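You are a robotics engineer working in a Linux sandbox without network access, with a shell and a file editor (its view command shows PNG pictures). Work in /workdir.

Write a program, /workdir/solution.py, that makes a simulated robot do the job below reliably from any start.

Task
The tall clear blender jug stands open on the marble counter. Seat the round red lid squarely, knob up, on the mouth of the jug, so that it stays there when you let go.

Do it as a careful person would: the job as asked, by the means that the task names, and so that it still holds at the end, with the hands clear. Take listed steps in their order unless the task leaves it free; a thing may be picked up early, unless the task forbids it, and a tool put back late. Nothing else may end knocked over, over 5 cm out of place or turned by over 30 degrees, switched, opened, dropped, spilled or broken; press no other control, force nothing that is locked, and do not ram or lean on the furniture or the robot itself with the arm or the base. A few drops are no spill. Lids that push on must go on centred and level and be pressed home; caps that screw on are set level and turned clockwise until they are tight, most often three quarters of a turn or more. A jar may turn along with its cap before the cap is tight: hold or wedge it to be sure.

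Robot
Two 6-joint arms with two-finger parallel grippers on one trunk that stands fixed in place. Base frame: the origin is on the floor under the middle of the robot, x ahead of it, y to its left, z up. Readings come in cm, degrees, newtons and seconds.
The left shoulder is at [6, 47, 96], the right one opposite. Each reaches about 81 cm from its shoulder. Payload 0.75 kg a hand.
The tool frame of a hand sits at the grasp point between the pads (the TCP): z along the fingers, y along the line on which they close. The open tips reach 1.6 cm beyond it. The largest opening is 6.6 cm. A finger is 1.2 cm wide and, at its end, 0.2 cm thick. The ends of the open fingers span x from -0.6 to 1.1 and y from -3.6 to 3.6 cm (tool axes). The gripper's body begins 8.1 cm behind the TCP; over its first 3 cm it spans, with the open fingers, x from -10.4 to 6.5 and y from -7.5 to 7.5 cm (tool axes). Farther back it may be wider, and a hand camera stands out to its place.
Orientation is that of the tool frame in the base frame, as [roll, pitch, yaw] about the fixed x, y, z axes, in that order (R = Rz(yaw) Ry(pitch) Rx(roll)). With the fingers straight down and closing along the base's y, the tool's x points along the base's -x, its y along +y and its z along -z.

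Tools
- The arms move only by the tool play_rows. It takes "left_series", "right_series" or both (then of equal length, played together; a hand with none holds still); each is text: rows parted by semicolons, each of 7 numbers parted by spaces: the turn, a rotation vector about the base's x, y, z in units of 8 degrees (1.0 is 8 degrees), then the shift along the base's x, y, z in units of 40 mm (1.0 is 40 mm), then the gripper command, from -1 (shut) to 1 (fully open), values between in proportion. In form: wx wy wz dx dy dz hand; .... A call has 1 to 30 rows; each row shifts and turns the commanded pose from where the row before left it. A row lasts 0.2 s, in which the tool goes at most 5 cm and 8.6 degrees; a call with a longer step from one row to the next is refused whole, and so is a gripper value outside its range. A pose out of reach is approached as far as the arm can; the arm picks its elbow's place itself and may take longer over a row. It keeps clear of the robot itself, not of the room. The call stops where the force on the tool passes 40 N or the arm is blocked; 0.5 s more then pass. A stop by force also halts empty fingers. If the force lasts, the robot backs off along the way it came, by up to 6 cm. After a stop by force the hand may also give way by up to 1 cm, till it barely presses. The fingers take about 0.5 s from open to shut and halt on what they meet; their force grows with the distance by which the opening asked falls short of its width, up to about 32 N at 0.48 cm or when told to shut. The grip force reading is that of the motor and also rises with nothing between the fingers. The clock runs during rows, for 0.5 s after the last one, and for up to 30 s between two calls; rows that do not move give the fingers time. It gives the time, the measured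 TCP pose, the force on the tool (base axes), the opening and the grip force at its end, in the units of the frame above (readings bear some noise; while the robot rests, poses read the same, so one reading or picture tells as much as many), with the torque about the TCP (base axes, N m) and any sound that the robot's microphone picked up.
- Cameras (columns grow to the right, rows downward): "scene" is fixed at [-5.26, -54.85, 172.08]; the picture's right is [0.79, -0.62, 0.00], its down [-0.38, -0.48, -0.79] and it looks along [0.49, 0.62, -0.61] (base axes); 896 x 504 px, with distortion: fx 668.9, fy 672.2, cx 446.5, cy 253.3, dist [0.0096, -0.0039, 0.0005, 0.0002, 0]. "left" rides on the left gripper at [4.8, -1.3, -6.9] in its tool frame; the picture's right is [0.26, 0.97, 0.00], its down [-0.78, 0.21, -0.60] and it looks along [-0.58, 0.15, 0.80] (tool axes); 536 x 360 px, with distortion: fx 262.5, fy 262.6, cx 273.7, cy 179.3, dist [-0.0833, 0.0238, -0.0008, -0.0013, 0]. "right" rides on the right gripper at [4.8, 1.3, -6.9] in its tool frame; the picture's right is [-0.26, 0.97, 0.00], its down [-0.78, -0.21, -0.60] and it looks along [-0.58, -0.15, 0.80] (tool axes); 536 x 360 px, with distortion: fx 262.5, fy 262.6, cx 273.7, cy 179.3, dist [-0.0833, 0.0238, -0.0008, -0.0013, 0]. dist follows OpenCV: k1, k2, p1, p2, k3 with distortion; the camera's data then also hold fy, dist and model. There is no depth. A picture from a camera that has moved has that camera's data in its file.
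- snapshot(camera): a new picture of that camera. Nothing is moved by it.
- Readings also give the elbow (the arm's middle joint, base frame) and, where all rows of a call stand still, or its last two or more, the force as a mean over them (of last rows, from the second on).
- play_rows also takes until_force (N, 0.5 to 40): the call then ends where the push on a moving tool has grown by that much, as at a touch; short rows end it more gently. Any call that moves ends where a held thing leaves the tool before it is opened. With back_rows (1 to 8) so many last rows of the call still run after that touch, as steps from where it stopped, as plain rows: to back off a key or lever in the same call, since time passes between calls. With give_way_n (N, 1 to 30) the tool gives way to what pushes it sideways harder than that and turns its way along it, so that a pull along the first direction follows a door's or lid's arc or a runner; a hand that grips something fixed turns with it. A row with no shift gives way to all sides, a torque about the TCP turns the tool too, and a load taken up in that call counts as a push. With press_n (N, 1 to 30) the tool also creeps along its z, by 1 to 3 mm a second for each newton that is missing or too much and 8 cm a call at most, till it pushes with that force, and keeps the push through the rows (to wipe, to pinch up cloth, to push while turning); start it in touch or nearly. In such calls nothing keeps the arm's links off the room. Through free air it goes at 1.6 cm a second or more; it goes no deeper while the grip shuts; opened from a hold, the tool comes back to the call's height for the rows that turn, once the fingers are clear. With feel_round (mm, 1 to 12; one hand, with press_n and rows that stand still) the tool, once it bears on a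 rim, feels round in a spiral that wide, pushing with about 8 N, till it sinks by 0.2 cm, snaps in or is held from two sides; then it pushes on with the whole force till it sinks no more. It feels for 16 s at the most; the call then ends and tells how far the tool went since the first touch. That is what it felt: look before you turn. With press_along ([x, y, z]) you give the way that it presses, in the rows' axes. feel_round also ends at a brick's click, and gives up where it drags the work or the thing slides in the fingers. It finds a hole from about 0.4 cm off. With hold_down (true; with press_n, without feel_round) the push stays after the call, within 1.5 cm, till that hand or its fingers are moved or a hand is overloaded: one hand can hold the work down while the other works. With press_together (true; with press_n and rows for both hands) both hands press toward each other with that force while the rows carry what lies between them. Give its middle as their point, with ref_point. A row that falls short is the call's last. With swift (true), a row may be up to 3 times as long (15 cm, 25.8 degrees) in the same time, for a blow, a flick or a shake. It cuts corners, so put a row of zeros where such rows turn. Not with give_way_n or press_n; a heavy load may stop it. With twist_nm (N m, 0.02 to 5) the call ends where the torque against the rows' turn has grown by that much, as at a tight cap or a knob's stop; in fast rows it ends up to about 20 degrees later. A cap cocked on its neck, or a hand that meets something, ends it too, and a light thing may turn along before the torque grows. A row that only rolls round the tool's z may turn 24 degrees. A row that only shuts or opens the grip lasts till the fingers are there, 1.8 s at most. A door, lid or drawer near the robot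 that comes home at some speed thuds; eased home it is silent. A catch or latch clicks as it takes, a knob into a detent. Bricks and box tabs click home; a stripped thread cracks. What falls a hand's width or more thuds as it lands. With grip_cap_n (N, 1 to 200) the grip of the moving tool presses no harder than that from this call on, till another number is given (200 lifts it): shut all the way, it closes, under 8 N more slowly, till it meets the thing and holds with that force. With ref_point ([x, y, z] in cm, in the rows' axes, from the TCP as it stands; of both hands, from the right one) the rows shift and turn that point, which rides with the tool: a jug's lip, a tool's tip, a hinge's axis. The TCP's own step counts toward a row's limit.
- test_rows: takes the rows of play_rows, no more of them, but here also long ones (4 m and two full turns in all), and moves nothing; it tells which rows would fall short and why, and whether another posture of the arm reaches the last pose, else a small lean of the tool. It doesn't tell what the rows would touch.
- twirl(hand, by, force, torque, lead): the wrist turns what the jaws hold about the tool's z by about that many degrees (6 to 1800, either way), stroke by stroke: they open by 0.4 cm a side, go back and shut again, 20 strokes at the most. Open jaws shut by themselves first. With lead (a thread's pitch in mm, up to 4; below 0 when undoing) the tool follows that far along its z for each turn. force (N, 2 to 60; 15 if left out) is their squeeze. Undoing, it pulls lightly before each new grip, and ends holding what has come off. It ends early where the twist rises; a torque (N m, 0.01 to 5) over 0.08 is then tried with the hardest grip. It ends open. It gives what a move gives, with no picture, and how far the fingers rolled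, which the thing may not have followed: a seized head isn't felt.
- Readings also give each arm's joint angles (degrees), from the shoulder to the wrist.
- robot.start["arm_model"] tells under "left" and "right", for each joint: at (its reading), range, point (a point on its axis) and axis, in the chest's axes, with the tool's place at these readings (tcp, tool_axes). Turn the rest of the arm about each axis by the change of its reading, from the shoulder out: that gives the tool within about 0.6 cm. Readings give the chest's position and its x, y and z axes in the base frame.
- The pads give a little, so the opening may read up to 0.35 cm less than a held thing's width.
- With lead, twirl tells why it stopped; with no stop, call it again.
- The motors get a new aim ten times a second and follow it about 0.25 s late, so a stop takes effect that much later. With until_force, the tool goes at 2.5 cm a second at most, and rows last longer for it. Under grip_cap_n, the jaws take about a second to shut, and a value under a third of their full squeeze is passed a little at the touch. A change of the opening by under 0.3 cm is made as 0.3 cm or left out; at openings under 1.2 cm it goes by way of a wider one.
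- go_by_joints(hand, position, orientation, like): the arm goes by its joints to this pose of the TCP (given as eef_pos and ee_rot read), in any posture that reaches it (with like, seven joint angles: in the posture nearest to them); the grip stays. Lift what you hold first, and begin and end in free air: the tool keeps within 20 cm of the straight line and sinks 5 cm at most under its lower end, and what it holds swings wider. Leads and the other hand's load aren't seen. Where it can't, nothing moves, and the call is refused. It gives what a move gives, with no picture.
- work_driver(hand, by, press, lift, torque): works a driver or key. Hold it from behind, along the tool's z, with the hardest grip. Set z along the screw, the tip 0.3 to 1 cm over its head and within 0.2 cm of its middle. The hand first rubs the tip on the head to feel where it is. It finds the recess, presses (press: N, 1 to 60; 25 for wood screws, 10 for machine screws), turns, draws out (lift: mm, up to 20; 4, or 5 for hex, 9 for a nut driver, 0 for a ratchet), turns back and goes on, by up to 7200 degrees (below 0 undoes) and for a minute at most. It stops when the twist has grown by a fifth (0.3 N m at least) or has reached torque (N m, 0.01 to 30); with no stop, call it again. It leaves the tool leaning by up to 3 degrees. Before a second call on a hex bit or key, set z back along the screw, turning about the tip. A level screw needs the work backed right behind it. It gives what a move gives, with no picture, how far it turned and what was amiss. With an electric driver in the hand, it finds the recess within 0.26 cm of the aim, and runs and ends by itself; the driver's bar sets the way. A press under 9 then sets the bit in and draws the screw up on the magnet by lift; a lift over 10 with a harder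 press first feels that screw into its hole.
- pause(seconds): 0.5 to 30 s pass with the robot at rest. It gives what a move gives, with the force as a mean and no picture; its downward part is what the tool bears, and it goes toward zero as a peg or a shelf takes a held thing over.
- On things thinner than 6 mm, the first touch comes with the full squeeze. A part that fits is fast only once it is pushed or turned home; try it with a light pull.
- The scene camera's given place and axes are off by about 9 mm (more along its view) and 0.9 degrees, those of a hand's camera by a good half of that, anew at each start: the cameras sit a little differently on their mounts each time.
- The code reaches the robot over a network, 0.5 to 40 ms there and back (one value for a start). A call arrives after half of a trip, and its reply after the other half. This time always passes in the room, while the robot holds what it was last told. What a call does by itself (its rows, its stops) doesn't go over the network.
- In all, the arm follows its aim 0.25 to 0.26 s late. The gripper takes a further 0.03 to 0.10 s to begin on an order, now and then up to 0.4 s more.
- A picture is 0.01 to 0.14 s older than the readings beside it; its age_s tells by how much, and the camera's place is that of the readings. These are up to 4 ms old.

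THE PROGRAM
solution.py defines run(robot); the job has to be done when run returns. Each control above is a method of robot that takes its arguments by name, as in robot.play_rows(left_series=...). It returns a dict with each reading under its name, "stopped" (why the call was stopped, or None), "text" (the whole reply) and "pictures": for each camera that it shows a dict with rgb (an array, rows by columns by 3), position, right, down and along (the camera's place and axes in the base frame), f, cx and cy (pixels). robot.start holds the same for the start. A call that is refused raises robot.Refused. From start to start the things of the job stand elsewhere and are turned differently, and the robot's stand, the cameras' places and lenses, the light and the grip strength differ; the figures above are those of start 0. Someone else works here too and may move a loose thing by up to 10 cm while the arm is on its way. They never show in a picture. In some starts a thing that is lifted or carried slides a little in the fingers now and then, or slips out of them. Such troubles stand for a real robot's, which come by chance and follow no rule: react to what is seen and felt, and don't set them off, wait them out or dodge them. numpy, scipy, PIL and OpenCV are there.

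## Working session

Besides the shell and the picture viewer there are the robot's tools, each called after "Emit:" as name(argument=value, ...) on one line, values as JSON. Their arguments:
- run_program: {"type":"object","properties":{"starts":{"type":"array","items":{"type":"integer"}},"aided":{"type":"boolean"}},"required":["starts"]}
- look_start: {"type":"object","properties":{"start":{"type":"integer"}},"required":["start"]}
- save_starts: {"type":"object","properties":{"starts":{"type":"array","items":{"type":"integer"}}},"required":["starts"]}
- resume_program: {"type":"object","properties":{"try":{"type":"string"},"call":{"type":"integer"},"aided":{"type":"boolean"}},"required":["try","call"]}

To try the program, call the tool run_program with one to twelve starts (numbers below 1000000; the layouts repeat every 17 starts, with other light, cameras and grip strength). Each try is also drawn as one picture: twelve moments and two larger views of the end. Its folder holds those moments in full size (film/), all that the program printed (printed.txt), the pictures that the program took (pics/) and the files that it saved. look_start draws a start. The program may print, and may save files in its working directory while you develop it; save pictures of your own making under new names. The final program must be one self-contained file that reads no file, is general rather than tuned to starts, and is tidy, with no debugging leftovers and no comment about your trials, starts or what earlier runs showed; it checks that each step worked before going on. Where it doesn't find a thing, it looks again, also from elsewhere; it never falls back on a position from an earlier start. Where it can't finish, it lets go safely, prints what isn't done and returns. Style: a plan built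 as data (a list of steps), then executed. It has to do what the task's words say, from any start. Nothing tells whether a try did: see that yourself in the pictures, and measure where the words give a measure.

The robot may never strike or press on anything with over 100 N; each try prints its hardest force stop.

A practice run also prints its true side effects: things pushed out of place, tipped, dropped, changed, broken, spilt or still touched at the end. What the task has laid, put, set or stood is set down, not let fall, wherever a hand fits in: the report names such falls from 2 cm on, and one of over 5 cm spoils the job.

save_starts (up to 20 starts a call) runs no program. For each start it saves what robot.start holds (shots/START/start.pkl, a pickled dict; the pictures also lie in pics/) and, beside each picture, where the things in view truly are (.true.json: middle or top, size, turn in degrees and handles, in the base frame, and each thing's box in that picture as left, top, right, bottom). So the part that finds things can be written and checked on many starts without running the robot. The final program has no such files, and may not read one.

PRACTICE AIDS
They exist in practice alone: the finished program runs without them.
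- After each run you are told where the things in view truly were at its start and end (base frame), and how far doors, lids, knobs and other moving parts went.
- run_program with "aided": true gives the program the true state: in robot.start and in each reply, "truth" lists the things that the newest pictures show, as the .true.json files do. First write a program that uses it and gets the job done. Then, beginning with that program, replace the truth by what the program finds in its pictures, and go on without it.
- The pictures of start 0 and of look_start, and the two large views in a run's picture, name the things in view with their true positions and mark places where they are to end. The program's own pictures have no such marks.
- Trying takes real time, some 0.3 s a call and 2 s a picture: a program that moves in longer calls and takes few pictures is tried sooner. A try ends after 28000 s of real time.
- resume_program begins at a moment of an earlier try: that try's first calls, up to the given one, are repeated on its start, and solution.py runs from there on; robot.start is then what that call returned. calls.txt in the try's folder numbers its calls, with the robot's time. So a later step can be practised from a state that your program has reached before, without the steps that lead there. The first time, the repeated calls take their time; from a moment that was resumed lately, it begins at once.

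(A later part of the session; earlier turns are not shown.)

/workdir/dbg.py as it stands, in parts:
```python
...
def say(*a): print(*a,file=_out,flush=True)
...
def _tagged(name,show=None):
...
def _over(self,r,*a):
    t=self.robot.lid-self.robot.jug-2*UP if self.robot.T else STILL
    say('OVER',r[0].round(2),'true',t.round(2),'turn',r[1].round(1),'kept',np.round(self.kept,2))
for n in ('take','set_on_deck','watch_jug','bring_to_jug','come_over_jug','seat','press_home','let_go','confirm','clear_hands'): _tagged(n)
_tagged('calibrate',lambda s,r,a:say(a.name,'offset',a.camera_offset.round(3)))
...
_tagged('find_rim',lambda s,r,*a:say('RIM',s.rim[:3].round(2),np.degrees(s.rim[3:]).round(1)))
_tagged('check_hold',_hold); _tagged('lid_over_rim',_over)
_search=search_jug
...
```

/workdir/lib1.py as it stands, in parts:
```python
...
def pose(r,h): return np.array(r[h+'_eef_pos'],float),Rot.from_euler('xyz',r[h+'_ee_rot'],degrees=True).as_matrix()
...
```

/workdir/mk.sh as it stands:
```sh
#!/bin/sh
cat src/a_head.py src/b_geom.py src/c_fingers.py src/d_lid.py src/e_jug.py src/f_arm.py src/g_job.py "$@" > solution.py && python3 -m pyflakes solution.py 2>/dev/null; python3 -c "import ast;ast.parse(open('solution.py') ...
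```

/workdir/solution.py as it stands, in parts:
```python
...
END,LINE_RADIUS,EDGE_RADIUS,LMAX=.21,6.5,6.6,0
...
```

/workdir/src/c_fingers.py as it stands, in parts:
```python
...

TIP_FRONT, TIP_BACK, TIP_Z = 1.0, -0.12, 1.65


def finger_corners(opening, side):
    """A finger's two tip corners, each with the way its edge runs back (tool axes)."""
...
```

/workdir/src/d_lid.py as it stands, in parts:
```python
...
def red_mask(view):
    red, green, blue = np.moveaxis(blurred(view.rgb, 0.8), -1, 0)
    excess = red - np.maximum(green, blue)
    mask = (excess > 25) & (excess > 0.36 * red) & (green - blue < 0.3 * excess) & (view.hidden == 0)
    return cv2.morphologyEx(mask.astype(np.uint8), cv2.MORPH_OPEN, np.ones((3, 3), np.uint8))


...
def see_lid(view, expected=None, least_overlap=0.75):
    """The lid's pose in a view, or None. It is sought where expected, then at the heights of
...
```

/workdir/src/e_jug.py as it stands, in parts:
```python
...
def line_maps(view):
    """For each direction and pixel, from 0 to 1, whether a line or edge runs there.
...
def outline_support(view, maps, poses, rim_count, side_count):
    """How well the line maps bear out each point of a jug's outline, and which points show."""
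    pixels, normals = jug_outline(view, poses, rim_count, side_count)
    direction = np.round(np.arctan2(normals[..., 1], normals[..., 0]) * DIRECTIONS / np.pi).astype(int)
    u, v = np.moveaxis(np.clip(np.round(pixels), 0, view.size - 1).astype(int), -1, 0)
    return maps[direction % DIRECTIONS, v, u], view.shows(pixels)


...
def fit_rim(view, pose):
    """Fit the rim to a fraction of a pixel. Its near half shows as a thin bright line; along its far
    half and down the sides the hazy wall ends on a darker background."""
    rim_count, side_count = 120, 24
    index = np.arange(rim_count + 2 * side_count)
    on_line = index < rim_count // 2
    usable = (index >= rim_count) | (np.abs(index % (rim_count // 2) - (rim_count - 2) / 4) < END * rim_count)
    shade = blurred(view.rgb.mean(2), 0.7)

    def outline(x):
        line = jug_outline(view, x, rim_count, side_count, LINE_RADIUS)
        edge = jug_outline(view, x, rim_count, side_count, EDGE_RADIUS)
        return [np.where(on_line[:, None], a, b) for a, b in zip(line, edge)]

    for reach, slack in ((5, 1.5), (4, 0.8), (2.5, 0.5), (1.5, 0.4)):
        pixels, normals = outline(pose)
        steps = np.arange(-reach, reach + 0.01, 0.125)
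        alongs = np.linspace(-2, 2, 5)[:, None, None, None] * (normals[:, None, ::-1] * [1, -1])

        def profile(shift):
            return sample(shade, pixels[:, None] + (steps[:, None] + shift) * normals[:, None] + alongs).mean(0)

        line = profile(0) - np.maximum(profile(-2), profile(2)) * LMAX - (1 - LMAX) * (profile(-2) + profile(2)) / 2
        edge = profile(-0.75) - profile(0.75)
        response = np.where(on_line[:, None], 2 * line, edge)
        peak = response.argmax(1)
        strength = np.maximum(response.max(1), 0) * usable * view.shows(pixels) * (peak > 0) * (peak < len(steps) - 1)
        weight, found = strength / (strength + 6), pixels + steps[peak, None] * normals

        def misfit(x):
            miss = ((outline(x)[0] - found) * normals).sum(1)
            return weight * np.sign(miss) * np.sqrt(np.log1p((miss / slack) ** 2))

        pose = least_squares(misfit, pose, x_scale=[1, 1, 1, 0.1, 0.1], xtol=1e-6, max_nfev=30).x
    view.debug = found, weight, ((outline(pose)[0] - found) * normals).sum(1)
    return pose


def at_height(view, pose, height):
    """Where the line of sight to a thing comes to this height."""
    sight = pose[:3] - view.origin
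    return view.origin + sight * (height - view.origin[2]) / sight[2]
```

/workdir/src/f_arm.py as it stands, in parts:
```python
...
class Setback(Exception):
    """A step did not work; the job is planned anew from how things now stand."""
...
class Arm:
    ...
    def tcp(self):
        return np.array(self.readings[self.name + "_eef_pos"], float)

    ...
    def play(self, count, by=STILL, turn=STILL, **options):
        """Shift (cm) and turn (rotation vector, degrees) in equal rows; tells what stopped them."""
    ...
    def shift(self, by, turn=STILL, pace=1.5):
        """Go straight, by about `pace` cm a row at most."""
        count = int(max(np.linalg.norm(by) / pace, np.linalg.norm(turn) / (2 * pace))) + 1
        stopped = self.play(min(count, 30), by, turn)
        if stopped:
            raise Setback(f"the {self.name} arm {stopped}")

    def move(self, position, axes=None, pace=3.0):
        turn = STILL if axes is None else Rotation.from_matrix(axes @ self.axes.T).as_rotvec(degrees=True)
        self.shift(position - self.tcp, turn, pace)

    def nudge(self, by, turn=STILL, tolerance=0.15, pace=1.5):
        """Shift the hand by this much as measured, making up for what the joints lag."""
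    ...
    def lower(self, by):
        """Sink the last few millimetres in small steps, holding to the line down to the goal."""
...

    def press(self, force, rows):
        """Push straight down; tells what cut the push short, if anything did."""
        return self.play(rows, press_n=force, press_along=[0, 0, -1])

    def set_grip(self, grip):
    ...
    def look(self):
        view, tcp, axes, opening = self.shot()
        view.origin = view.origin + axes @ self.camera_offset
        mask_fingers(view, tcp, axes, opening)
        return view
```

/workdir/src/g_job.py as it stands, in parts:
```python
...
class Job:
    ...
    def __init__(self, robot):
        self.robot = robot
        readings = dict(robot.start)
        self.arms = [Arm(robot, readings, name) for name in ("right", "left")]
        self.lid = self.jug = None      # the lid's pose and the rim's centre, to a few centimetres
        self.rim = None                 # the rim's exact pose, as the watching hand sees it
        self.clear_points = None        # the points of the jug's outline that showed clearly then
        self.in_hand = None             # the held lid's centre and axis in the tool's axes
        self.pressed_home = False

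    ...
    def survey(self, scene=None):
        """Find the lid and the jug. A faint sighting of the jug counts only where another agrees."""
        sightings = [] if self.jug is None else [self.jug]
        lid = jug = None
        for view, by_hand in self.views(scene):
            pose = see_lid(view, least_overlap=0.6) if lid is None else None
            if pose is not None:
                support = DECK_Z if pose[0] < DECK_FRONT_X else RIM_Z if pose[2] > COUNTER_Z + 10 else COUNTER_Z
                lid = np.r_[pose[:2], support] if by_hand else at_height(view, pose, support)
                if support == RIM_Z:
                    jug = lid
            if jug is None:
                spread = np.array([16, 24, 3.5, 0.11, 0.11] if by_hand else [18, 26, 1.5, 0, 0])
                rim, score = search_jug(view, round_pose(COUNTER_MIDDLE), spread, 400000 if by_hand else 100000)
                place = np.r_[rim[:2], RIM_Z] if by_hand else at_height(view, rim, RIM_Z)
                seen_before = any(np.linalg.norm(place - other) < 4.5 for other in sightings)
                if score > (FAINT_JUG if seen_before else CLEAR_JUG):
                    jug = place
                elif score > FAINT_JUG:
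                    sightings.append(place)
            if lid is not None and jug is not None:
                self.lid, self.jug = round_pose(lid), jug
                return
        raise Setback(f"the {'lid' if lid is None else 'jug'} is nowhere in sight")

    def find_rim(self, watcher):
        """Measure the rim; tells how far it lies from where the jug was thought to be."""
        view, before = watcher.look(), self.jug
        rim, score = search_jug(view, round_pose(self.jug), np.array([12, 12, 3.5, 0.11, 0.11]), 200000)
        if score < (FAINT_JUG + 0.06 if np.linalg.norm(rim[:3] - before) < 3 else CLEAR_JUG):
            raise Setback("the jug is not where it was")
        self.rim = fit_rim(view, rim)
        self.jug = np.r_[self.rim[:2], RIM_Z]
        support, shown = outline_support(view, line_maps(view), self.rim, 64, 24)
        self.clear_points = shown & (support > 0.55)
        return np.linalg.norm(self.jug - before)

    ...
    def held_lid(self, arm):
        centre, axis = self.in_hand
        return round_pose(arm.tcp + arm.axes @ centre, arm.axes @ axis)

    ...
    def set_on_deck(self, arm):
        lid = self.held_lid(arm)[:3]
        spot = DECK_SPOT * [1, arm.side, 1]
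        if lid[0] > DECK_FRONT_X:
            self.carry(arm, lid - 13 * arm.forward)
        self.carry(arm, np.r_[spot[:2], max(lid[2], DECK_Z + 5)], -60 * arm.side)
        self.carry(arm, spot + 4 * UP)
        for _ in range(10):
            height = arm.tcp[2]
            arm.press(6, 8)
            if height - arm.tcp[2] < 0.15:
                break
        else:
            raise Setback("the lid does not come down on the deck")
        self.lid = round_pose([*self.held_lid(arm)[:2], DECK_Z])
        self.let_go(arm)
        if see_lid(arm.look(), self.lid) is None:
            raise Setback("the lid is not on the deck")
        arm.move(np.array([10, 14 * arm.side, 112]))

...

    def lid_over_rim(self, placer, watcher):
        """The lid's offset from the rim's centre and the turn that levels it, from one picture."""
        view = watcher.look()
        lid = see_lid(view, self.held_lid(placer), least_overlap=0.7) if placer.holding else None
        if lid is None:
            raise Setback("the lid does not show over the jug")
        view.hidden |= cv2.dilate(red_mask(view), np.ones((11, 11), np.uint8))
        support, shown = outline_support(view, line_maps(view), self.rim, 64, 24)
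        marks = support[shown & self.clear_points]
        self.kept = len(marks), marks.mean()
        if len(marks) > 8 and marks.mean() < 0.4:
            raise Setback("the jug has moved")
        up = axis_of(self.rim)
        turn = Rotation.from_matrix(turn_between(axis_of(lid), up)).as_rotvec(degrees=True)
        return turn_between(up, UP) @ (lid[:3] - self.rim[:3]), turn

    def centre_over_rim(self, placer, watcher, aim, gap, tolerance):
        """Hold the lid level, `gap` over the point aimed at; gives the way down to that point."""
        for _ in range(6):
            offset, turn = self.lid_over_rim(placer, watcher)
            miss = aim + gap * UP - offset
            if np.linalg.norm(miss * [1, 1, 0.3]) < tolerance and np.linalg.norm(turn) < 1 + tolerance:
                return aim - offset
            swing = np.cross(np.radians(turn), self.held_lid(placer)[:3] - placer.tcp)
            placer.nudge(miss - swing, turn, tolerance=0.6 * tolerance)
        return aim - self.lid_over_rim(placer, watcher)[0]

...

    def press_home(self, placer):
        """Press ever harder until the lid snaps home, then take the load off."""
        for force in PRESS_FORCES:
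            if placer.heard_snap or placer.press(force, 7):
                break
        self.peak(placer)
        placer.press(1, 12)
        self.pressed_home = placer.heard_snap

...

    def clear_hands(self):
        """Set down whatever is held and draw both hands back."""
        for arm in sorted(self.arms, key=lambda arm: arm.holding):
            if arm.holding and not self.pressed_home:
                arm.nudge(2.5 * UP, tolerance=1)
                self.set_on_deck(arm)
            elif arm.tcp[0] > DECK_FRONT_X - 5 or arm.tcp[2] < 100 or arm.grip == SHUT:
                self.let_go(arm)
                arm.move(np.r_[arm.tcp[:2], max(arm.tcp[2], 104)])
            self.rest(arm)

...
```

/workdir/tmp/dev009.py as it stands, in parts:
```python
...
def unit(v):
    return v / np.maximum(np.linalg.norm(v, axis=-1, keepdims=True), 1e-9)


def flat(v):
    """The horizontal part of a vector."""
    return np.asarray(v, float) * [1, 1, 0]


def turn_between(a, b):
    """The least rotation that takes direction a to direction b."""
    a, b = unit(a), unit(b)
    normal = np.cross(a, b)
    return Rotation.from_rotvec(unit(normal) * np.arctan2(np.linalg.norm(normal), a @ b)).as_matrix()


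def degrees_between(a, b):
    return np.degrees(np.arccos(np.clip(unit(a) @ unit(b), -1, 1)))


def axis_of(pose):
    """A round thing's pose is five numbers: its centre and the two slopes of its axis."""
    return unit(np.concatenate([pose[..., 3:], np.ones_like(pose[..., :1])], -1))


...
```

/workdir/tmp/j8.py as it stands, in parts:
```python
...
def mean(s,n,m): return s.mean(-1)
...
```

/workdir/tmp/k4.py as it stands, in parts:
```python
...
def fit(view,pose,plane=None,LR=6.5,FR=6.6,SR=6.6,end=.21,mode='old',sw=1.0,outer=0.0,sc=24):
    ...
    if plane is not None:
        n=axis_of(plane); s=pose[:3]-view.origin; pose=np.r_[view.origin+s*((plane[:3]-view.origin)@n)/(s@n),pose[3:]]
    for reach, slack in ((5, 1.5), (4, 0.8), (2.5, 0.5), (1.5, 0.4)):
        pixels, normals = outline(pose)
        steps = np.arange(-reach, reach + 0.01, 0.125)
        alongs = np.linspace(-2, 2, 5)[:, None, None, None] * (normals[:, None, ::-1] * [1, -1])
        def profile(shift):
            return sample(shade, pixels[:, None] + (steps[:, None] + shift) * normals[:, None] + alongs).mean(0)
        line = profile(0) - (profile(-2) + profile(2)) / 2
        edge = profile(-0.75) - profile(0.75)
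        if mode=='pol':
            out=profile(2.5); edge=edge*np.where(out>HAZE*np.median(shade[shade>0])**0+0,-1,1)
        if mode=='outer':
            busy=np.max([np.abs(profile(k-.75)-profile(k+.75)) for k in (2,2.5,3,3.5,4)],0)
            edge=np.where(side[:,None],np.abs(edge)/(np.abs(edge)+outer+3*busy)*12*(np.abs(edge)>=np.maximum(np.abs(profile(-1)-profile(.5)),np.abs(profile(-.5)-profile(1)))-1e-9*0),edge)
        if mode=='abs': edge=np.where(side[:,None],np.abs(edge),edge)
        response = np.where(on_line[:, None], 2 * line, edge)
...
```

```bash
cd /workdir && cp -r src src_old && cat > src/a_head.py <<'E'
"""Seat the red lid on the blender jug and press it home.

One hand fetches the lid by its knob and sets it on the robot's deck, where both arms reach it.
The arm nearer to the jug then carries it over the mouth, while the other hand's camera watches
lid and rim in one picture, so that the errors of the arms' readings drop out.
Lengths are in cm, angles in degrees and places in the base frame, unless said otherwise.
"""
from itertools import product

import cv2
import numpy as np
from scipy.ndimage import map_coordinates, maximum_filter
from scipy.optimize import least_squares, minimize
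from scipy.spatial.transform import Rotation

UP, STILL = np.array([0.0, 0.0, 1.0]), np.zeros(3)
OPEN, SHUT = 1.0, -1.0

# The things.
LID_RADIUS, LID_THICKNESS = 6.87, 2.2
KNOB_RADIUS, KNOB_TOP = 2.3, 4.0
JUG_HEIGHT, TAPER = 20.5, 0.09
RIM_RADIUS, WALL_RADIUS = 6.5, 6.6              # the middle of the rim and its outer edge

# The room.
COUNTER_Z, DECK_Z = 90.0, 83.3
RIM_Z = COUNTER_Z + JUG_HEIGHT
SUPPORTS = (COUNTER_Z, DECK_Z, RIM_Z)           # what the lid may rest on
DECK_FRONT_X, FARTHEST_X, WIDEST_Y = 21.0, 62.0, 45.0
DECK_SPOT = np.array([9.0, 2.0, DECK_Z])
OVER_COUNTER = np.array([41.0, 6.0, RIM_Z])     # the middle of the region that is searched for the rim

# The hands (tool axes) and their reach.
TIP_FRONT, TIP_BACK, TIP_Z = 1.0, -0.12, 1.65   # the corners of a fingertip
PAD = np.array([0.35, 0.0, 1.15])               # the middle of the gripping pads
WRIST_TO_TCP, EASY_STRETCH, STEEPEST_TILT = 20.0, 58.0, 62
WATCH_TILT, WATCH_SPOT = 42, np.array([-6.6, 1.7, 16.3])    # where the rim shows between the fingers

# Seeing the clear jug: the line directions told apart, and scores of an outline.
DIRECTIONS = 16
CHANCE, FAINT_JUG, CLEAR_JUG = 0.25, 0.38, 0.5

# Places to look from, for the left hand (x, y, z, inward heading, tilt); the right mirrors them.
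LOOKOUTS = ((18, 14, 127, 25, 42), (16, 10, 124, 12, 22), (10, 4, 108, 40, 5))
# The way to the knob (distance short of it, height over the lid, tolerance).
GRASP_STAGES = ((13, 7.5, 2.5), (5, 3.2, 0.6), (0, 1.1, 0.3), (0, 0.2, 0.22))
# Where the lid is tried, one after another, along and across the watching hand's line of sight.
AIMS = ((0, 0), (0, 0), (0, 0.28), (0, -0.28), (0.28, 0), (-0.28, 0),
        (0.28, 0.3), (-0.28, -0.3), (-0.28, 0.3), (0.28, -0.3))
# A press goes by steps of the command; the wrist would yield by PRESS_TURN at each.
PRESS_STEP, PRESS_TURN, PRESS_DEPTH = 0.35, 0.55, 6.5
ROUNDS = 6

E
python3 - <<'E'
def sub(f,a,b):
    s=open(f).read(); assert s.count(a)==1,(f,a,s.count(a)); open(f,'w').write(s.replace(a,b))
sub('src/c_fingers.py','TIP_FRONT, TIP_BACK, TIP_Z = 1.0, -0.12, 1.65\n\n\n','')
f='src/e_jug.py'
sub(f,'''< END * rim_count)''','''< 0.21 * rim_count)''')
sub(f,'''side_count, LINE_RADIUS)''','''side_count, RIM_RADIUS)''')
sub(f,'''side_count, EDGE_RADIUS)''','''side_count, WALL_RADIUS)''')
sub(f,'''profile(0) - np.maximum(profile(-2), profile(2)) * LMAX - (1 - LMAX) * (profile(-2) + profile(2)) / 2''','''profile(0) - (profile(-2) + profile(2)) / 2''')
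sub(f,'''    view.debug = found, weight, ((outline(pose)[0] - found) * normals).sum(1)\n''','')
sub(f,'''half and down the sides the hazy wall ends on a darker background."""''','''half and down the sides the hazy wall ends on a darker background. Where the halves meet,
    the marks run together and are left out."""''')
sub(f,'''def at_height(view, pose, height):
    """Where the line of sight to a thing comes to this height."""
    sight = pose[:3] - view.origin
    return view.origin + sight * (height - view.origin[2]) / sight[2]
''','''def onto_plane(view, pose, point, normal=UP):
    """Where the line of sight to a thing meets the plane through a point."""
    sight = pose[:3] - view.origin
    return view.origin + sight * ((point - view.origin) @ normal) / (sight @ normal)

''')
f='src/f_arm.py'
sub(f,'''    def move(self, position, axes=None, pace=3.0):
        turn = STILL if axes is None else Rotation.from_matrix(axes @ self.axes.T).as_rotvec(degrees=True)
        self.shift(position - self.tcp, turn, pace)
''','''    def turn_to(self, axes):
        return Rotation.from_matrix(axes @ self.axes.T).as_rotvec(degrees=True)

    def move(self, position, axes=None, pace=3.0):
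        self.shift(position - self.tcp, STILL if axes is None else self.turn_to(axes), pace)
''')
sub(f,'''    def press(self, force, rows):
        """Push straight down; tells what cut the push short, if anything did."""
        return self.play(rows, press_n=force, press_along=[0, 0, -1])
''','''    def set_down(self):
        """Sink until what is held bears on something."""
        for _ in range(10):
            height = self.tcp[2]
            self.play(8, press_n=6, press_along=[0, 0, -1])
            if height - self.tcp[2] < 0.15:
                return
        raise Setback("the lid finds nothing to stand on")

    def press(self):
        """Press straight down, ever harder, and ease off; tells whether a snap was heard. The hand
        is steered to keep its place and lean, so that it does not pull the work aside."""
        place, axes, depth = self.tcp, self.axes, 0.0
        self.heard_snap = False
        while not self.heard_snap and depth < PRESS_DEPTH + place[2] - self.tcp[2]:
            if place[2] - self.tcp[2] > 2:
                raise Setback("the lid finds nothing to stand on")
            turn = self.turn_to(axes) + PRESS_TURN * np.cross(UP, self.forward)
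            if self.play(2, flat(place - self.tcp) - PRESS_STEP * UP, turn):
                return self.heard_snap
            depth += PRESS_STEP
        self.play(6, -2 * UP, until_force=0.5)      # a stop at a touch takes the load off
        return self.heard_snap
''')
f='src/g_job.py'
sub(f,'''        self.clear_points = None        # the points of the jug's outline that showed clearly then
''','''        self.clear_points = None        # the points of the jug's outline that showed clearly then
        self.mouth = None               # the pose that the lid is to take, as that hand sees it
''')
sub(f,'at_height(view, pose, support)','onto_plane(view, pose, support * UP)')
sub(f,'at_height(view, rim, RIM_Z)','onto_plane(view, rim, RIM_Z * UP)')
sub(f,'COUNTER_MIDDLE','OVER_COUNTER')
sub(f,'self.rim = fit_rim(view, rim)','self.rim = self.mouth = fit_rim(view, rim)')
sub(f,'''        for _ in range(10):
            height = arm.tcp[2]
            arm.press(6, 8)
            if height - arm.tcp[2] < 0.15:
                break
        else:
            raise Setback("the lid does not come down on the deck")
''','''        arm.set_down()
''')
s=open(f).read()
a=s.index('    def lid_over_rim('); b=s.index('    def centre_over_rim(')
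s=s[:a]+'''    def watch_lid(self, placer, watcher):
        """The watching hand's view and the held lid's pose in it."""
        view = watcher.look()
        lid = see_lid(view, self.held_lid(placer), least_overlap=0.7) if placer.holding else None
        if lid is None:
            raise Setback("the lid does not show over the jug")
        return view, lid

    def lid_over_rim(self, placer, watcher):
        """The lid's offset from the jug's mouth and the turn that levels it, from one picture,
        which also has to show the jug's outline where it was."""
        view, lid = self.watch_lid(placer, watcher)
        view.hidden |= cv2.dilate(red_mask(view), np.ones((11, 11), np.uint8))
        support, shown = outline_support(view, line_maps(view), self.rim, 64, 24)
        marks = support[shown & self.clear_points]
        if len(marks) > 8 and marks.mean() < FAINT_JUG:
            raise Setback("the jug has moved")
        up = axis_of(self.mouth)
        turn = Rotation.from_matrix(turn_between(axis_of(lid), up)).as_rotvec(degrees=True)
        return turn_between(up, UP) @ (lid[:3] - self.mouth[:3]), turn

'''+s[b:]
a=s.index('    def press_home('); b=s.index('    def clear_hands(')
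s=s[:a]+'''    def gauge_mouth(self, placer, watcher):
        """A lid that lies loose on the rim shows the rim's plane, and so corrects its distance."""
        view, lid = self.watch_lid(placer, watcher)
        mouth = np.r_[onto_plane(view, self.rim, lid[:3], axis_of(lid)), lid[3:]]
        if np.linalg.norm(mouth[:3] - self.rim[:3]) < 1 and degrees_between(axis_of(mouth), axis_of(self.rim)) < 3:
            self.mouth = mouth

    def seat(self, placer, watcher):
        """The lid snaps home only where it is well centred; until then it is set down anew."""
        sight = unit(flat(self.rim[:3] - watcher.tcp))
        for along, across in AIMS:
            aim = along * sight + across * np.cross(UP, sight)
            placer.lower(self.centre_over_rim(placer, watcher, aim, 1.2, 0.25) + 0.1 * UP)
            self.pressed_home = placer.press()
            if self.pressed_home:
                return
            self.gauge_mouth(placer, watcher)
            placer.nudge(1.5 * UP, tolerance=0.4)
        raise Setback("the lid does not snap home")

    def confirm(self, watcher):
        lid = see_lid(watcher.look(), self.mouth)
        if (lid is None or np.linalg.norm(lid[:3] - self.mouth[:3]) > 1
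                or degrees_between(axis_of(lid), axis_of(self.mouth)) > 4):
            raise Setback("the lid does not sit squarely on the jug")

'''+s[b:]
s=s.replace("arm.nudge(2.5 * UP, tolerance=1)\n                self.set_on_deck","arm.nudge(3.5 * UP, tolerance=1)\n                self.set_on_deck")
open(f,'w').write(s)
f='dbg.py'
sub(f,",'kept',np.round(self.kept,2))",")")
sub(f,"'seat','press_home',","'seat',")
sub(f,"_tagged('check_hold',_hold);","_tagged('gauge_mouth',lambda s,r,*a:say('MOUTH',(s.mouth[:3]-s.rim[:3]).round(2),np.degrees(s.mouth[3:]-s.rim[3:]).round(1)))\n_tagged('check_hold',_hold);")
E
./mk.sh dbg.py; cat > tmp/sum.sh <<'E'
#!/bin/sh
for d in "$@"; do echo "== $d"; grep -E "^(OVER|RIM|JUGSCORE|SETBACK|SURVEY|MOUTH)|HEARD|STOP" $d/trace.txt | sed -e 's/  */ /g' -e 's/stopped in row [0-9]* (\(left\|right\) hand): the force on the tool//' -e 's/; the commanded pose[^H]*//' -e 's/(the readings.*stop)//' | cut -c1-170; done
E
chmod +x tmp/sum.sh
```

```text
(no output)
```

Emit:
run_program(starts=[3,5,7,11,12,13], aided=true)

```text
start 3: the program ran to its end; ended at 129 s after 122 calls; force stops 0; side effects: none; picture: runs/019_start3/film.png
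truly, at the start (base frame, cm): blender lid middle [49.5, -14.4, 92.0], turned -151.0 degrees; blender jug middle [52.9, 3.0, 100.3], turned -90.0 degrees; wine bottle middle [50.5, -49.5, 106.3], turned -90.0 degrees; kitchen roll middle [50.0, -37.0, 102.7], turned -90.0 degrees; wine cooler middle [50.5, -49.5, 99.5], turned -90.0 degrees; kitchen roll stand middle [50.0, -37.0, 106.7], turned -90.0 degrees; pale green towel middle [50.3, 41.5, 90.7], its own corners [[41.8, 63.2, 90.7], [41.8, 19.8, 90.7], [58.8, 19.9, 90.7], [58.7, 63.1, 90.7]], 100% lying open; white tray middle [50.3, 42.5, 91.3], turned -90.0 degrees; mini oven door middle [63.3, 41.2, 106.1], turned to 0.0 degrees (shut 0.0, open 80.0); air fryer heat dial middle [64.7, -39.5, 114.0], turned to 0.0 degrees (shut 0.0, open 270.0); sandwich press switch middle [66.0, 30.0, 119.1], turned to -0.0 degrees (shut 0.0, open 20.0); water box tap button middle [40.4, 80.5, 95.7], slid to -0.0 (shut 0.0, open 0.4); microwave start key middle [62.6, -24.8, 106.5], slid to -0.0 (shut 0.0, open 0.3); water box middle [50.0, 80.5, 104.5], turned -90.0 degrees; microwave stop key middle [62.6, -24.8, 102.5], slid to -0.0 (shut 0.0, open 0.3); mini oven heat dial middle [62.2, 20.7, 111.0], turned to 0.0 degrees (shut 0.0, open 250.0)
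truly, at the end (base frame, cm): blender lid middle [51.0, 3.0, 112.5], turned -70.0 degrees; blender jug middle [52.9, 3.1, 100.3], turned -90.0 degrees; kitchen roll middle [50.0, -37.0, 102.7], turned -90.0 degrees; kitchen roll stand middle [50.0, -37.0, 106.7], turned -90.0 degrees
truly, parts that move: mini oven door turns from 0 (shut) to 80 (open) degrees: 0 at the start, 0 to 0 on the way, 0 at the end; air fryer heat dial turns from 0 (shut) to 270 (open) degrees: 0 at the start, 0 to 0 on the way, 0 at the end; sandwich press switch turns from 0 (shut) to 20 (open) degrees: -0 at the start, -0 to -0 on the way, -0 at the end; water box tap button slides from 0 (shut) to 4 (open) mm: -0 at the start, -0 to -0 on the way, -0 at the end; microwave start key slides from 0 (shut) to 3 (open) mm: -0 at the start, -0 to -0 on the way, -0 at the end; microwave stop key slides from 0 (shut) to 3 (open) mm: -0 at the start, -0 to -0 on the way, -0 at the end; mini oven heat dial turns from 0 (shut) to 250 (open) degrees: 0 at the start, 0 to 0 on the way, 0 at the end; mini oven mode dial turns from 0 (shut) to 120 (open) degrees: 0 at the start, 0 to 0 on the way, 0 at the end
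The lid is pressed home on the jug.

start 5: the program ran to its end; ended at 154 s after 141 calls; force stops 0; side effects: none; picture: runs/019_start5/film.png
truly, at the start (base frame, cm): blender lid middle [45.3, -10.9, 92.0], turned -8.0 degrees; blender jug middle [46.3, 8.5, 100.3], turned 108.0 degrees; wine bottle cap middle [45.5, -44.5, 121.1], turned -90.0 degrees; wine bottle middle [45.5, -44.5, 106.3], turned -90.0 degrees; wine cooler middle [45.5, -44.5, 99.5], turned -90.0 degrees; kitchen roll middle [45.0, -32.0, 102.7], turned -90.0 degrees; kitchen roll stand middle [45.0, -32.0, 106.7], turned -90.0 degrees; pale green towel middle [45.3, 46.5, 90.7], its own corners [[36.8, 68.2, 90.7], [36.8, 24.8, 90.7], [53.8, 24.9, 90.7], [53.7, 68.1, 90.7]], 100% lying open; white tray middle [45.3, 47.5, 91.3], turned -90.0 degrees; air fryer timer middle [59.7, -44.5, 114.0], turned to 0.0 degrees (shut 0.0, open 240.0); mini oven door middle [58.3, 46.2, 106.1], turned to 0.0 degrees (shut 0.0, open 80.0); air fryer heat dial middle [59.7, -34.5, 114.0], turned to 0.0 degrees (shut 0.0, open 270.0); sandwich press switch middle [61.0, 35.0, 119.1], turned to -0.0 degrees (shut 0.0, open 20.0); mini oven heat dial middle [57.2, 25.7, 111.0], turned to 0.0 degrees (shut 0.0, open 250.0); mini oven mode dial middle [57.2, 25.7, 104.0], turned to 0.0 degrees (shut 0.0, open 120.0); mini oven timer middle [57.2, 25.7, 97.0], turned to 0.0 degrees (shut 0.0, open 240.0)
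truly, at the end (base frame, cm): blender lid middle [48.3, 9.1, 112.5], turned 73.0 degrees; blender jug middle [46.4, 8.5, 100.3], turned 108.0 degrees; kitchen roll middle [45.0, -32.0, 102.7], turned -90.0 degrees; kitchen roll stand middle [45.0, -32.0, 106.7], turned -90.0 degrees; wine bottle cap middle [45.5, -44.5, 121.1], turned -90.0 degrees; wine bottle middle [45.5, -44.5, 106.3], turned -90.0 degrees; wine cooler middle [45.5, -44.5, 99.5], turned -90.0 degrees
truly, parts that move: air fryer timer turns from 0 (shut) to 240 (open) degrees: 0 at the start, 0 to 0 on the way, 0 at the end; mini oven door turns from 0 (shut) to 80 (open) degrees: 0 at the start, 0 to 0 on the way, 0 at the end; air fryer heat dial turns from 0 (shut) to 270 (open) degrees: 0 at the start, 0 to 0 on the way, 0 at the end; sandwich press switch turns from 0 (shut) to 20 (open) degrees: -0 at the start, -0 to -0 on the way, -0 at the end; mini oven heat dial turns from 0 (shut) to 250 (open) degrees: 0 at the start, 0 to 0 on the way, 0 at the end; mini oven mode dial turns from 0 (shut) to 120 (open) degrees: 0 at the start, 0 to 0 on the way, 0 at the end; mini oven timer turns from 0 (shut) to 240 (open) degrees: 0 at the start, 0 to 0 on the way, 0 at the end; sandwich press lid turns from 0 (shut) to 48 (open) degrees: -0 at the start, -0 to -0 on the way, -0 at the end
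Could not pick up the lid: the lid has moved.
The lid is pressed home on the jug.

start 7: the program ran to its end; ended at 124 s after 116 calls; force stops 0; side effects: none; picture: runs/019_start7/film.png
truly, at the start (base frame, cm): blender lid middle [48.6, -7.3, 92.0], turned 86.0 degrees; blender jug middle [47.9, 8.0, 100.3], turned -90.0 degrees; wine bottle middle [45.5, -44.5, 106.3], turned -90.0 degrees; wine cooler middle [45.5, -44.5, 99.5], turned -90.0 degrees; kitchen roll middle [45.0, -32.0, 102.7], turned -90.0 degrees; kitchen roll stand middle [45.0, -32.0, 106.7], turned -90.0 degrees; pale green towel middle [45.3, 46.5, 90.7], its own corners [[36.8, 68.2, 90.7], [36.8, 24.8, 90.7], [53.8, 24.9, 90.7], [53.7, 68.1, 90.7]], 100% lying open; white tray middle [45.3, 47.5, 91.3], turned -90.0 degrees; mini oven door middle [58.3, 46.2, 106.1], turned to 0.0 degrees (shut 0.0, open 80.0); air fryer heat dial middle [59.7, -34.5, 114.0], turned to 0.0 degrees (shut 0.0, open 270.0); sandwich press switch middle [61.0, 35.0, 119.1], turned to -0.0 degrees (shut 0.0, open 20.0); mini oven heat dial middle [57.2, 25.7, 111.0], turned to 0.0 degrees (shut 0.0, open 250.0); mini oven mode dial middle [57.2, 25.7, 104.0], turned to 0.0 degrees (shut 0.0, open 120.0); mini oven timer middle [57.2, 25.7, 97.0], turned to 0.0 degrees (shut 0.0, open 240.0); microwave start key middle [57.6, -19.8, 106.5], slid to -0.0 (shut 0.0, open 0.3); microwave stop key middle [57.6, -19.8, 102.5], slid to -0.0 (shut 0.0, open 0.3)
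truly, at the end (base frame, cm): blender lid middle [46.1, 8.0, 112.5], turned 148.0 degrees; blender jug middle [48.0, 8.0, 100.3], turned -90.0 degrees; kitchen roll middle [45.0, -32.0, 102.7], turned -90.0 degrees; kitchen roll stand middle [45.0, -32.0, 106.7], turned -90.0 degrees; wine bottle middle [45.5, -44.5, 106.3], turned -90.0 degrees; wine cooler middle [45.5, -44.5, 99.5], turned -90.0 degrees
truly, parts that move: mini oven door turns from 0 (shut) to 80 (open) degrees: 0 at the start, 0 to 0 on the way, 0 at the end; air fryer heat dial turns from 0 (shut) to 270 (open) degrees: 0 at the start, 0 to 0 on the way, 0 at the end; sandwich press switch turns from 0 (shut) to 20 (open) degrees: -0 at the start, -0 to -0 on the way, -0 at the end; mini oven heat dial turns from 0 (shut) to 250 (open) degrees: 0 at the start, 0 to 0 on the way, 0 at the end; mini oven mode dial turns from 0 (shut) to 120 (open) degrees: 0 at the start, 0 to 0 on the way, 0 at the end; mini oven timer turns from 0 (shut) to 240 (open) degrees: 0 at the start, 0 to 0 on the way, 0 at the end; microwave start key slides from 0 (shut) to 3 (open) mm: -0 at the start, -0 to -0 on the way, -0 at the end; microwave stop key slides from 0 (shut) to 3 (open) mm: -0 at the start, -0 to -0 on the way, -0 at the end
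The lid is pressed home on the jug.

start 11: the program ran to its end; ended at 217 s after 198 calls; force stops 0; side effects: none; picture: runs/019_start11/film.png
truly, at the start (base frame, cm): blender lid middle [48.9, -16.4, 92.0], turned -93.0 degrees; blender jug middle [43.1, 6.4, 100.3], turned 97.0 degrees; wine bottle cap middle [45.5, -44.5, 121.1], turned -90.0 degrees; wine bottle middle [45.5, -44.5, 106.3], turned -90.0 degrees; wine cooler middle [45.5, -44.5, 99.5], turned -90.0 degrees; kitchen roll middle [45.0, -32.0, 102.7], turned -90.0 degrees; kitchen roll stand middle [45.0, -32.0, 106.7], turned -90.0 degrees; pale green towel middle [45.3, 46.5, 90.7], its own corners [[36.8, 68.2, 90.7], [36.8, 24.8, 90.7], [53.8, 24.9, 90.7], [53.7, 68.1, 90.7]], 100% lying open; white tray middle [45.3, 47.5, 91.3], turned -90.0 degrees; air fryer timer middle [59.7, -44.5, 114.0], turned to 0.0 degrees (shut 0.0, open 240.0); mini oven door middle [58.3, 46.2, 106.1], turned to 0.0 degrees (shut 0.0, open 80.0); air fryer heat dial middle [59.7, -34.5, 114.0], turned to 0.0 degrees (shut 0.0, open 270.0); sandwich press switch middle [61.0, 35.0, 119.1], turned to -0.0 degrees (shut 0.0, open 20.0); mini oven heat dial middle [57.2, 25.7, 111.0], turned to 0.0 degrees (shut 0.0, open 250.0); mini oven mode dial middle [57.2, 25.7, 104.0], turned to 0.0 degrees (shut 0.0, open 120.0); mini oven timer middle [57.2, 25.7, 97.0], turned to 0.0 degrees (shut 0.0, open 240.0)
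truly, at the end (base frame, cm): blender lid middle [45.4, 6.7, 112.5], turned -10.0 degrees; blender jug middle [43.4, 6.5, 100.3], turned 95.0 degrees; kitchen roll middle [45.0, -32.0, 102.7], turned -90.0 degrees; kitchen roll stand middle [45.0, -32.0, 106.7], turned -90.0 degrees; wine bottle cap middle [45.5, -44.5, 121.1], turned -90.0 degrees; wine bottle middle [45.5, -44.5, 106.3], turned -90.0 degrees; wine cooler middle [45.5, -44.5, 99.5], turned -90.0 degrees
truly, parts that move: air fryer timer turns from 0 (shut) to 240 (open) degrees: 0 at the start, 0 to 0 on the way, 0 at the end; mini oven door turns from 0 (shut) to 80 (open) degrees: 0 at the start, 0 to 0 on the way, 0 at the end; air fryer heat dial turns from 0 (shut) to 270 (open) degrees: 0 at the start, 0 to 0 on the way, 0 at the end; sandwich press switch turns from 0 (shut) to 20 (open) degrees: -0 at the start, -0 to -0 on the way, -0 at the end; mini oven heat dial turns from 0 (shut) to 250 (open) degrees: 0 at the start, 0 to 0 on the way, 0 at the end; mini oven mode dial turns from 0 (shut) to 120 (open) degrees: 0 at the start, 0 to 0 on the way, 0 at the end; mini oven timer turns from 0 (shut) to 240 (open) degrees: 0 at the start, 0 to 0 on the way, 0 at the end; sandwich press lid turns from 0 (shut) to 48 (open) degrees: -0 at the start, -0 to -0 on the way, -0 at the end
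Could not seat the lid and press it home: the jug has moved.
The lid is pressed home on the jug.

start 12: the program ran to its end; ended at 123 s after 119 calls; force stops 0; side effects: none; picture: runs/019_start12/film.png
truly, at the start (base frame, cm): blender lid middle [42.3, -17.0, 92.0], turned 179.0 degrees; blender jug middle [41.6, 7.3, 100.3], turned -179.0 degrees; wine bottle cap middle [45.5, -49.5, 121.1], turned -90.0 degrees; wine bottle middle [45.5, -49.5, 106.3], turned -90.0 degrees; kitchen roll middle [45.0, -37.0, 102.7], turned -90.0 degrees; wine cooler middle [45.5, -49.5, 99.5], turned -90.0 degrees; kitchen roll stand middle [45.0, -37.0, 106.7], turned -90.0 degrees; air fryer timer middle [59.7, -49.5, 114.0], turned to 0.0 degrees (shut 0.0, open 240.0); pale green towel middle [45.3, 41.5, 90.7], its own corners [[36.8, 63.2, 90.7], [36.8, 19.8, 90.7], [53.8, 19.9, 90.7], [53.7, 63.1, 90.7]], 100% lying open; white tray middle [45.3, 42.5, 91.3], turned -90.0 degrees; mini oven door middle [58.3, 41.2, 106.1], turned to 0.0 degrees (shut 0.0, open 80.0); air fryer heat dial middle [59.7, -39.5, 114.0], turned to 0.0 degrees (shut 0.0, open 270.0); sandwich press switch middle [61.0, 30.0, 119.1], turned to -0.0 degrees (shut 0.0, open 20.0); microwave start key middle [57.6, -24.8, 106.5], slid to -0.0 (shut 0.0, open 0.3); microwave stop key middle [57.6, -24.8, 102.5], slid to -0.0 (shut 0.0, open 0.3); mini oven heat dial middle [57.2, 20.7, 111.0], turned to 0.0 degrees (shut 0.0, open 250.0)
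truly, at the end (base frame, cm): blender lid middle [41.6, 9.3, 112.5], turned -111.0 degrees; blender jug middle [41.7, 7.3, 100.3], turned -178.0 degrees; kitchen roll middle [45.0, -37.0, 102.7], turned -90.0 degrees; kitchen roll stand middle [45.0, -37.0, 106.7], turned -90.0 degrees; wine bottle cap middle [45.5, -49.5, 121.1], turned -90.0 degrees; wine bottle middle [45.5, -49.5, 106.3], turned -90.0 degrees; wine cooler middle [45.5, -49.5, 99.5], turned -90.0 degrees; pale green towel middle [45.3, 41.5, 90.7], its own corners [[36.8, 63.2, 90.7], [36.8, 19.8, 90.7], [53.8, 19.9, 90.7], [53.7, 63.1, 90.7]], 100% lying open; white tray middle [45.3, 42.5, 91.3], turned -90.0 degrees
truly, parts that move: air fryer timer turns from 0 (shut) to 240 (open) degrees: 0 at the start, 0 to 0 on the way, 0 at the end; mini oven door turns from 0 (shut) to 80 (open) degrees: 0 at the start, 0 to 0 on the way, 0 at the end; air fryer heat dial turns from 0 (shut) to 270 (open) degrees: 0 at the start, 0 to 0 on the way, 0 at the end; sandwich press switch turns from 0 (shut) to 20 (open) degrees: -0 at the start, -0 to -0 on the way, -0 at the end; microwave start key slides from 0 (shut) to 3 (open) mm: -0 at the start, -0 to -0 on the way, -0 at the end; microwave stop key slides from 0 (shut) to 3 (open) mm: -0 at the start, -0 to -0 on the way, -0 at the end; mini oven heat dial turns from 0 (shut) to 250 (open) degrees: 0 at the start, 0 to 0 on the way, 0 at the end; mini oven mode dial turns from 0 (shut) to 120 (open) degrees: 0 at the start, 0 to 0 on the way, 0 at the end
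The lid is pressed home on the jug.

start 13: the program ran to its end; ended at 130 s after 119 calls; force stops 0; side effects: none; picture: runs/019_start13/film.png
truly, at the start (base frame, cm): blender lid middle [43.4, -14.6, 92.0], turned 175.0 degrees; blender jug middle [44.0, 5.2, 100.3], turned 166.0 degrees; wine bottle cap middle [45.5, -49.5, 121.1], turned -90.0 degrees; wine bottle middle [45.5, -49.5, 106.3], turned -90.0 degrees; kitchen roll middle [45.0, -37.0, 102.7], turned -90.0 degrees; wine cooler middle [45.5, -49.5, 99.5], turned -90.0 degrees; kitchen roll stand middle [45.0, -37.0, 106.7], turned -90.0 degrees; pale green towel middle [45.3, 41.5, 90.7], its own corners [[36.8, 63.2, 90.7], [36.8, 19.8, 90.7], [53.8, 19.9, 90.7], [53.7, 63.1, 90.7]], 100% lying open; air fryer timer middle [59.7, -49.5, 114.0], turned to 0.0 degrees (shut 0.0, open 240.0); white tray middle [45.3, 42.5, 91.3], turned -90.0 degrees; mini oven door middle [58.3, 41.2, 106.1], turned to 0.0 degrees (shut 0.0, open 80.0); air fryer heat dial middle [59.7, -39.5, 114.0], turned to 0.0 degrees (shut 0.0, open 270.0); sandwich press switch middle [61.0, 30.0, 119.1], turned to -0.0 degrees (shut 0.0, open 20.0); microwave start key middle [57.6, -24.8, 106.5], slid to -0.0 (shut 0.0, open 0.3); microwave stop key middle [57.6, -24.8, 102.5], slid to -0.0 (shut 0.0, open 0.3); mini oven heat dial middle [57.2, 20.7, 111.0], turned to 0.0 degrees (shut 0.0, open 250.0)
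truly, at the end (base frame, cm): blender lid middle [44.6, 7.3, 112.5], turned -111.0 degrees; blender jug middle [44.2, 5.4, 100.3], turned 169.0 degrees; kitchen roll middle [45.0, -37.0, 102.7], turned -90.0 degrees; kitchen roll stand middle [45.0, -37.0, 106.7], turned -90.0 degrees; wine bottle cap middle [45.5, -49.5, 121.1], turned -90.0 degrees; wine bottle middle [45.5, -49.5, 106.3], turned -90.0 degrees; wine cooler middle [45.5, -49.5, 99.5], turned -90.0 degrees; pale green towel middle [45.3, 41.5, 90.7], its own corners [[36.8, 63.2, 90.7], [36.8, 19.8, 90.7], [53.8, 19.9, 90.7], [53.7, 63.1, 90.7]], 100% lying open; white tray middle [45.3, 42.5, 91.3], turned -90.0 degrees
truly, parts that move: air fryer timer turns from 0 (shut) to 240 (open) degrees: 0 at the start, 0 to 0 on the way, 0 at the end; mini oven door turns from 0 (shut) to 80 (open) degrees: 0 at the start, 0 to 0 on the way, 0 at the end; air fryer heat dial turns from 0 (shut) to 270 (open) degrees: 0 at the start, 0 to 0 on the way, 0 at the end; sandwich press switch turns from 0 (shut) to 20 (open) degrees: -0 at the start, -0 to -0 on the way, -0 at the end; microwave start key slides from 0 (shut) to 3 (open) mm: -0 at the start, -0 to -0 on the way, -0 at the end; microwave stop key slides from 0 (shut) to 3 (open) mm: -0 at the start, -0 to -0 on the way, -0 at the end; mini oven heat dial turns from 0 (shut) to 250 (open) degrees: 0 at the start, 0 to 0 on the way, 0 at the end; mini oven mode dial turns from 0 (shut) to 120 (open) degrees: 0 at the start, 0 to 0 on the way, 0 at the end
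The lid is pressed home on the jug.
```

```bash
cd /workdir; for s in 3 5 7 12 13; do echo "== $s"; tmp/sum.sh runs/019_start$s | grep -E "OVER|MOUTH|HEARD" | tail -3; awk '/STEP seat/{f=1} f&&/-0.35\]/{n++} END{print "press steps",n}' runs/019_start$s/trace.txt; done; awk '/STEP come_over/{f=1} f{print} /SETBACK in seat/{exit}' runs/019_start11/trace.txt | sed -e 's/  */ /g' | cut -c1-130
```

```text
== 3
OVER [-0.03 -0.22 3.11] true [ 0.15 -0.1 3. ] turn [ 0.2 -0.8 -0. ]
OVER [ 0.06 -0.01 1.01] true [0.15 0. 1. ] turn [-0.3 0. 0. ]
 #115 117.2 l by [-0.04 -0.04 -0.35] at [50.19, 3.99, 116.77] p61.5 F [5.1, -0.8, 23.5] J [68, 0, 33] op 4.52 HEARD snap
press steps 19
== 5
OVER [-0.02 0.26 1.24] true [0.15 0.2 1.3 ] turn [-0.8 -0.9 0. ]
OVER [-0.08 0.06 1.25] true [ 0.05 -0. 1.3 ] turn [-0.7 -0.5 0. ]
 #134 142.5 l by [-0.04 -0.04 -0.35] at [48.01, 9.71, 114.35] p40.0 F [-2.5, 3.9, 11.6] J [61, 1, 62] op 4.62 HEARD snap
press steps 12
== 7
OVER [-0.1 0.13 0.99] true [-0.05 0.1 1. ] turn [-1. -1.2 0. ]
OVER [ 0.13 -0.03 1.21] true [ 0.15 -0.1 1.2 ] turn [-0.4 0.1 -0. ]
 #109 112.9 l by [-0.05 0.01 -0.35] at [46.07, 8.35, 114.3] p41.5 F [11.2, -9.9, 27.6] J [65, 0, 59] op 4.64 HEARD snap
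press steps 13
== 12
OVER [-0.08 -0.17 2.85] true [-0.07 -0.15 2.8 ] turn [ 0.1 -0.6 -0. ]
OVER [-0.15 0.12 1.26] true [-0.07 0.15 1.2 ] turn [-0.9 -0.8 -0. ]
 #112 112.1 l by [ 0. -0.01 -0.35] at [41.25, 9.24, 114.89] p42.8 F [3.9, -3.6, 24.0] J [77, -2, 55] op 4.61 HEARD snap
press steps 11
== 13
OVER [0.05 0.18 1.22] true [0.13 0.41 1.1 ] turn [-1.2 -0.6 -0. ]
OVER [-0.05 0.03 1.06] true [0.03 0.31 1. ] turn [-0.4 -0.5 -0. ]
 #112 118.8 l by [-0.01 -0.08 -0.35] at [44.55, 7.53, 114.66] p40.1 F [6.1, -1.3, 25.9] J [64, -2, 61] op 4.62 HEARD snap
press steps 15
STEP come_over_jug left right
 snap 25 #77 find_rim right lid [ 35.6 17.6 120.9] 2 jug [45.04 6.64] 0
JUGSCORE 0.61 [4.5650e+01 5.5800e+00 1.0949e+02 2.0000e-02 2.0000e-02]
RIM [ 45.88 5.87 109.29] [0.4 1.9]
 #78 89.7 l by [ 7.71 -8.52 -1.82] at [43.12, 9.47, 120.91] p43.3 F [-11.9, 13.3, -14.9] J [58, 1, 67] op 4.62 
 snap 26 #79 check_hold left lid [ 43.7 9.2 118.9] 2 jug [45.04 6.64] 0
HOLD op 4.62 miss [ 0.08 0.03 -0.11] axis [-41.7 0.4]
 snap 27 #80 lid_over_rim right lid [ 43.7 9.2 118.9] 2 jug [45.04 6.64] 0
OVER [-1.25 2.58 6.37] true [-1.34 2.56 6.4 ] turn [ 2.2 -1.8 0. ]
 #81 91.6 l by [ 1.12 -2.74 -3.36] at [44.06, 6.79, 118.01] p43.6 F [2.1, 0.2, 7.0] J [59, -3, 63] op 4.62 
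 #82 92.3 l by [ 0.11 -0.04 -0.27] at [44.17, 6.65, 117.71] p43.7 F [1.3, -2.3, 6.5] J [59, -3, 62] op 4.62 
 snap 28 #83 lid_over_rim right lid [ 44.8 6.5 115.6] 1 jug [45.04 6.64] 0
OVER [-0.26 -0.2 3.19] true [-0.24 -0.14 3.1 ] turn [-0. 0.1 -0. ]
STEP seat left right
 snap 29 #84 lid_over_rim right lid [ 44.8 6.5 115.6] 1 jug [45.04 6.64] 0
OVER [-0.24 -0.21 3.17] true [-0.24 -0.14 3.1 ] turn [-0. 0.1 -0. ]
 #85 94.2 l by [ 0.25 0.21 -1.97] at [44.57, 6.47, 115.1] p42.7 F [5.0, -7.6, 8.5] J [64, -3, 59] op 4.62 
 #86 94.9 l by [-0.09 0.23 0.38] at [44.61, 6.59, 114.85] p42.5 F [6.6, -9.1, 4.3] J [64, -2, 59] op 4.62 
 #87 95.7 l by [-0.11 0.16 0.53] at [44.55, 6.72, 114.81] p42.0 F [-2.5, 2.6, -8.2] J [64, -2, 59] op 4.62 
 #88 96.4 l by [-0.08 0.08 0.56] at [44.44, 6.89, 115.36] p41.8 F [-4.2, 2.7, -9.5] J [63, -2, 61] op 4.62 
 #89 97.1 l by [-0.01 -0.02 0.23] at [44.4, 6.94, 115.71] p41.8 F [-4.6, 4.0, -9.5] J [62, -2, 61] op 4.62 
 snap 30 #90 lid_over_rim right lid [ 45. 6.8 113.6] 1 jug [45.14 6.57] 0
OVER [0.04 0.31 1.11] true [-0.14 0.23 1.1 ] turn [-0.7 -0.3 0. ]
 #91 98.3 l by [-0.04 -0.18 0.05] at [44.37, 6.87, 115.9] p42.1 F [-5.8, 4.8, -8.1] J [62, -2, 61] op 4.62 
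 #92 99.1 l by [-0.02 -0.11 -0.07] at [44.4, 6.84, 116.0] p42.2 F [-5.6, 7.3, -8.3] J [62, -2, 61] op 4.62 
 #93 99.8 l by [-0.03 -0.09 -0.13] at [44.39, 6.69, 116.13] p42.8 F [4.1, -1.9, 2.6] J [62, -2, 61] op 4.62 
 #94 100.5 l by [-0.03 -0. -0.21] at [44.45, 6.58, 115.92] p42.9 F [8.6, -9.0, 7.2] J [62, -2, 60] op 4.62 
 #95 101.3 l by [-0.06 0.06 -0.08] at [44.45, 6.6, 115.69] p42.7 F [9.9, -10.4, 9.1] J [63, -2, 60] op 4.62 
 #96 102.0 l by [-0.06 0.05 0.06] at [44.44, 6.61, 115.64] p42.7 F [12.1, -10.3, 8.1] J [63, -2, 60] op 4.62 
 snap 31 #97 lid_over_rim right lid [ 45.1 6.5 113.6] 0 jug [45.14 6.57] 0
SETBACK in lid_over_rim the jug has moved
SETBACK in seat the jug has moved
```

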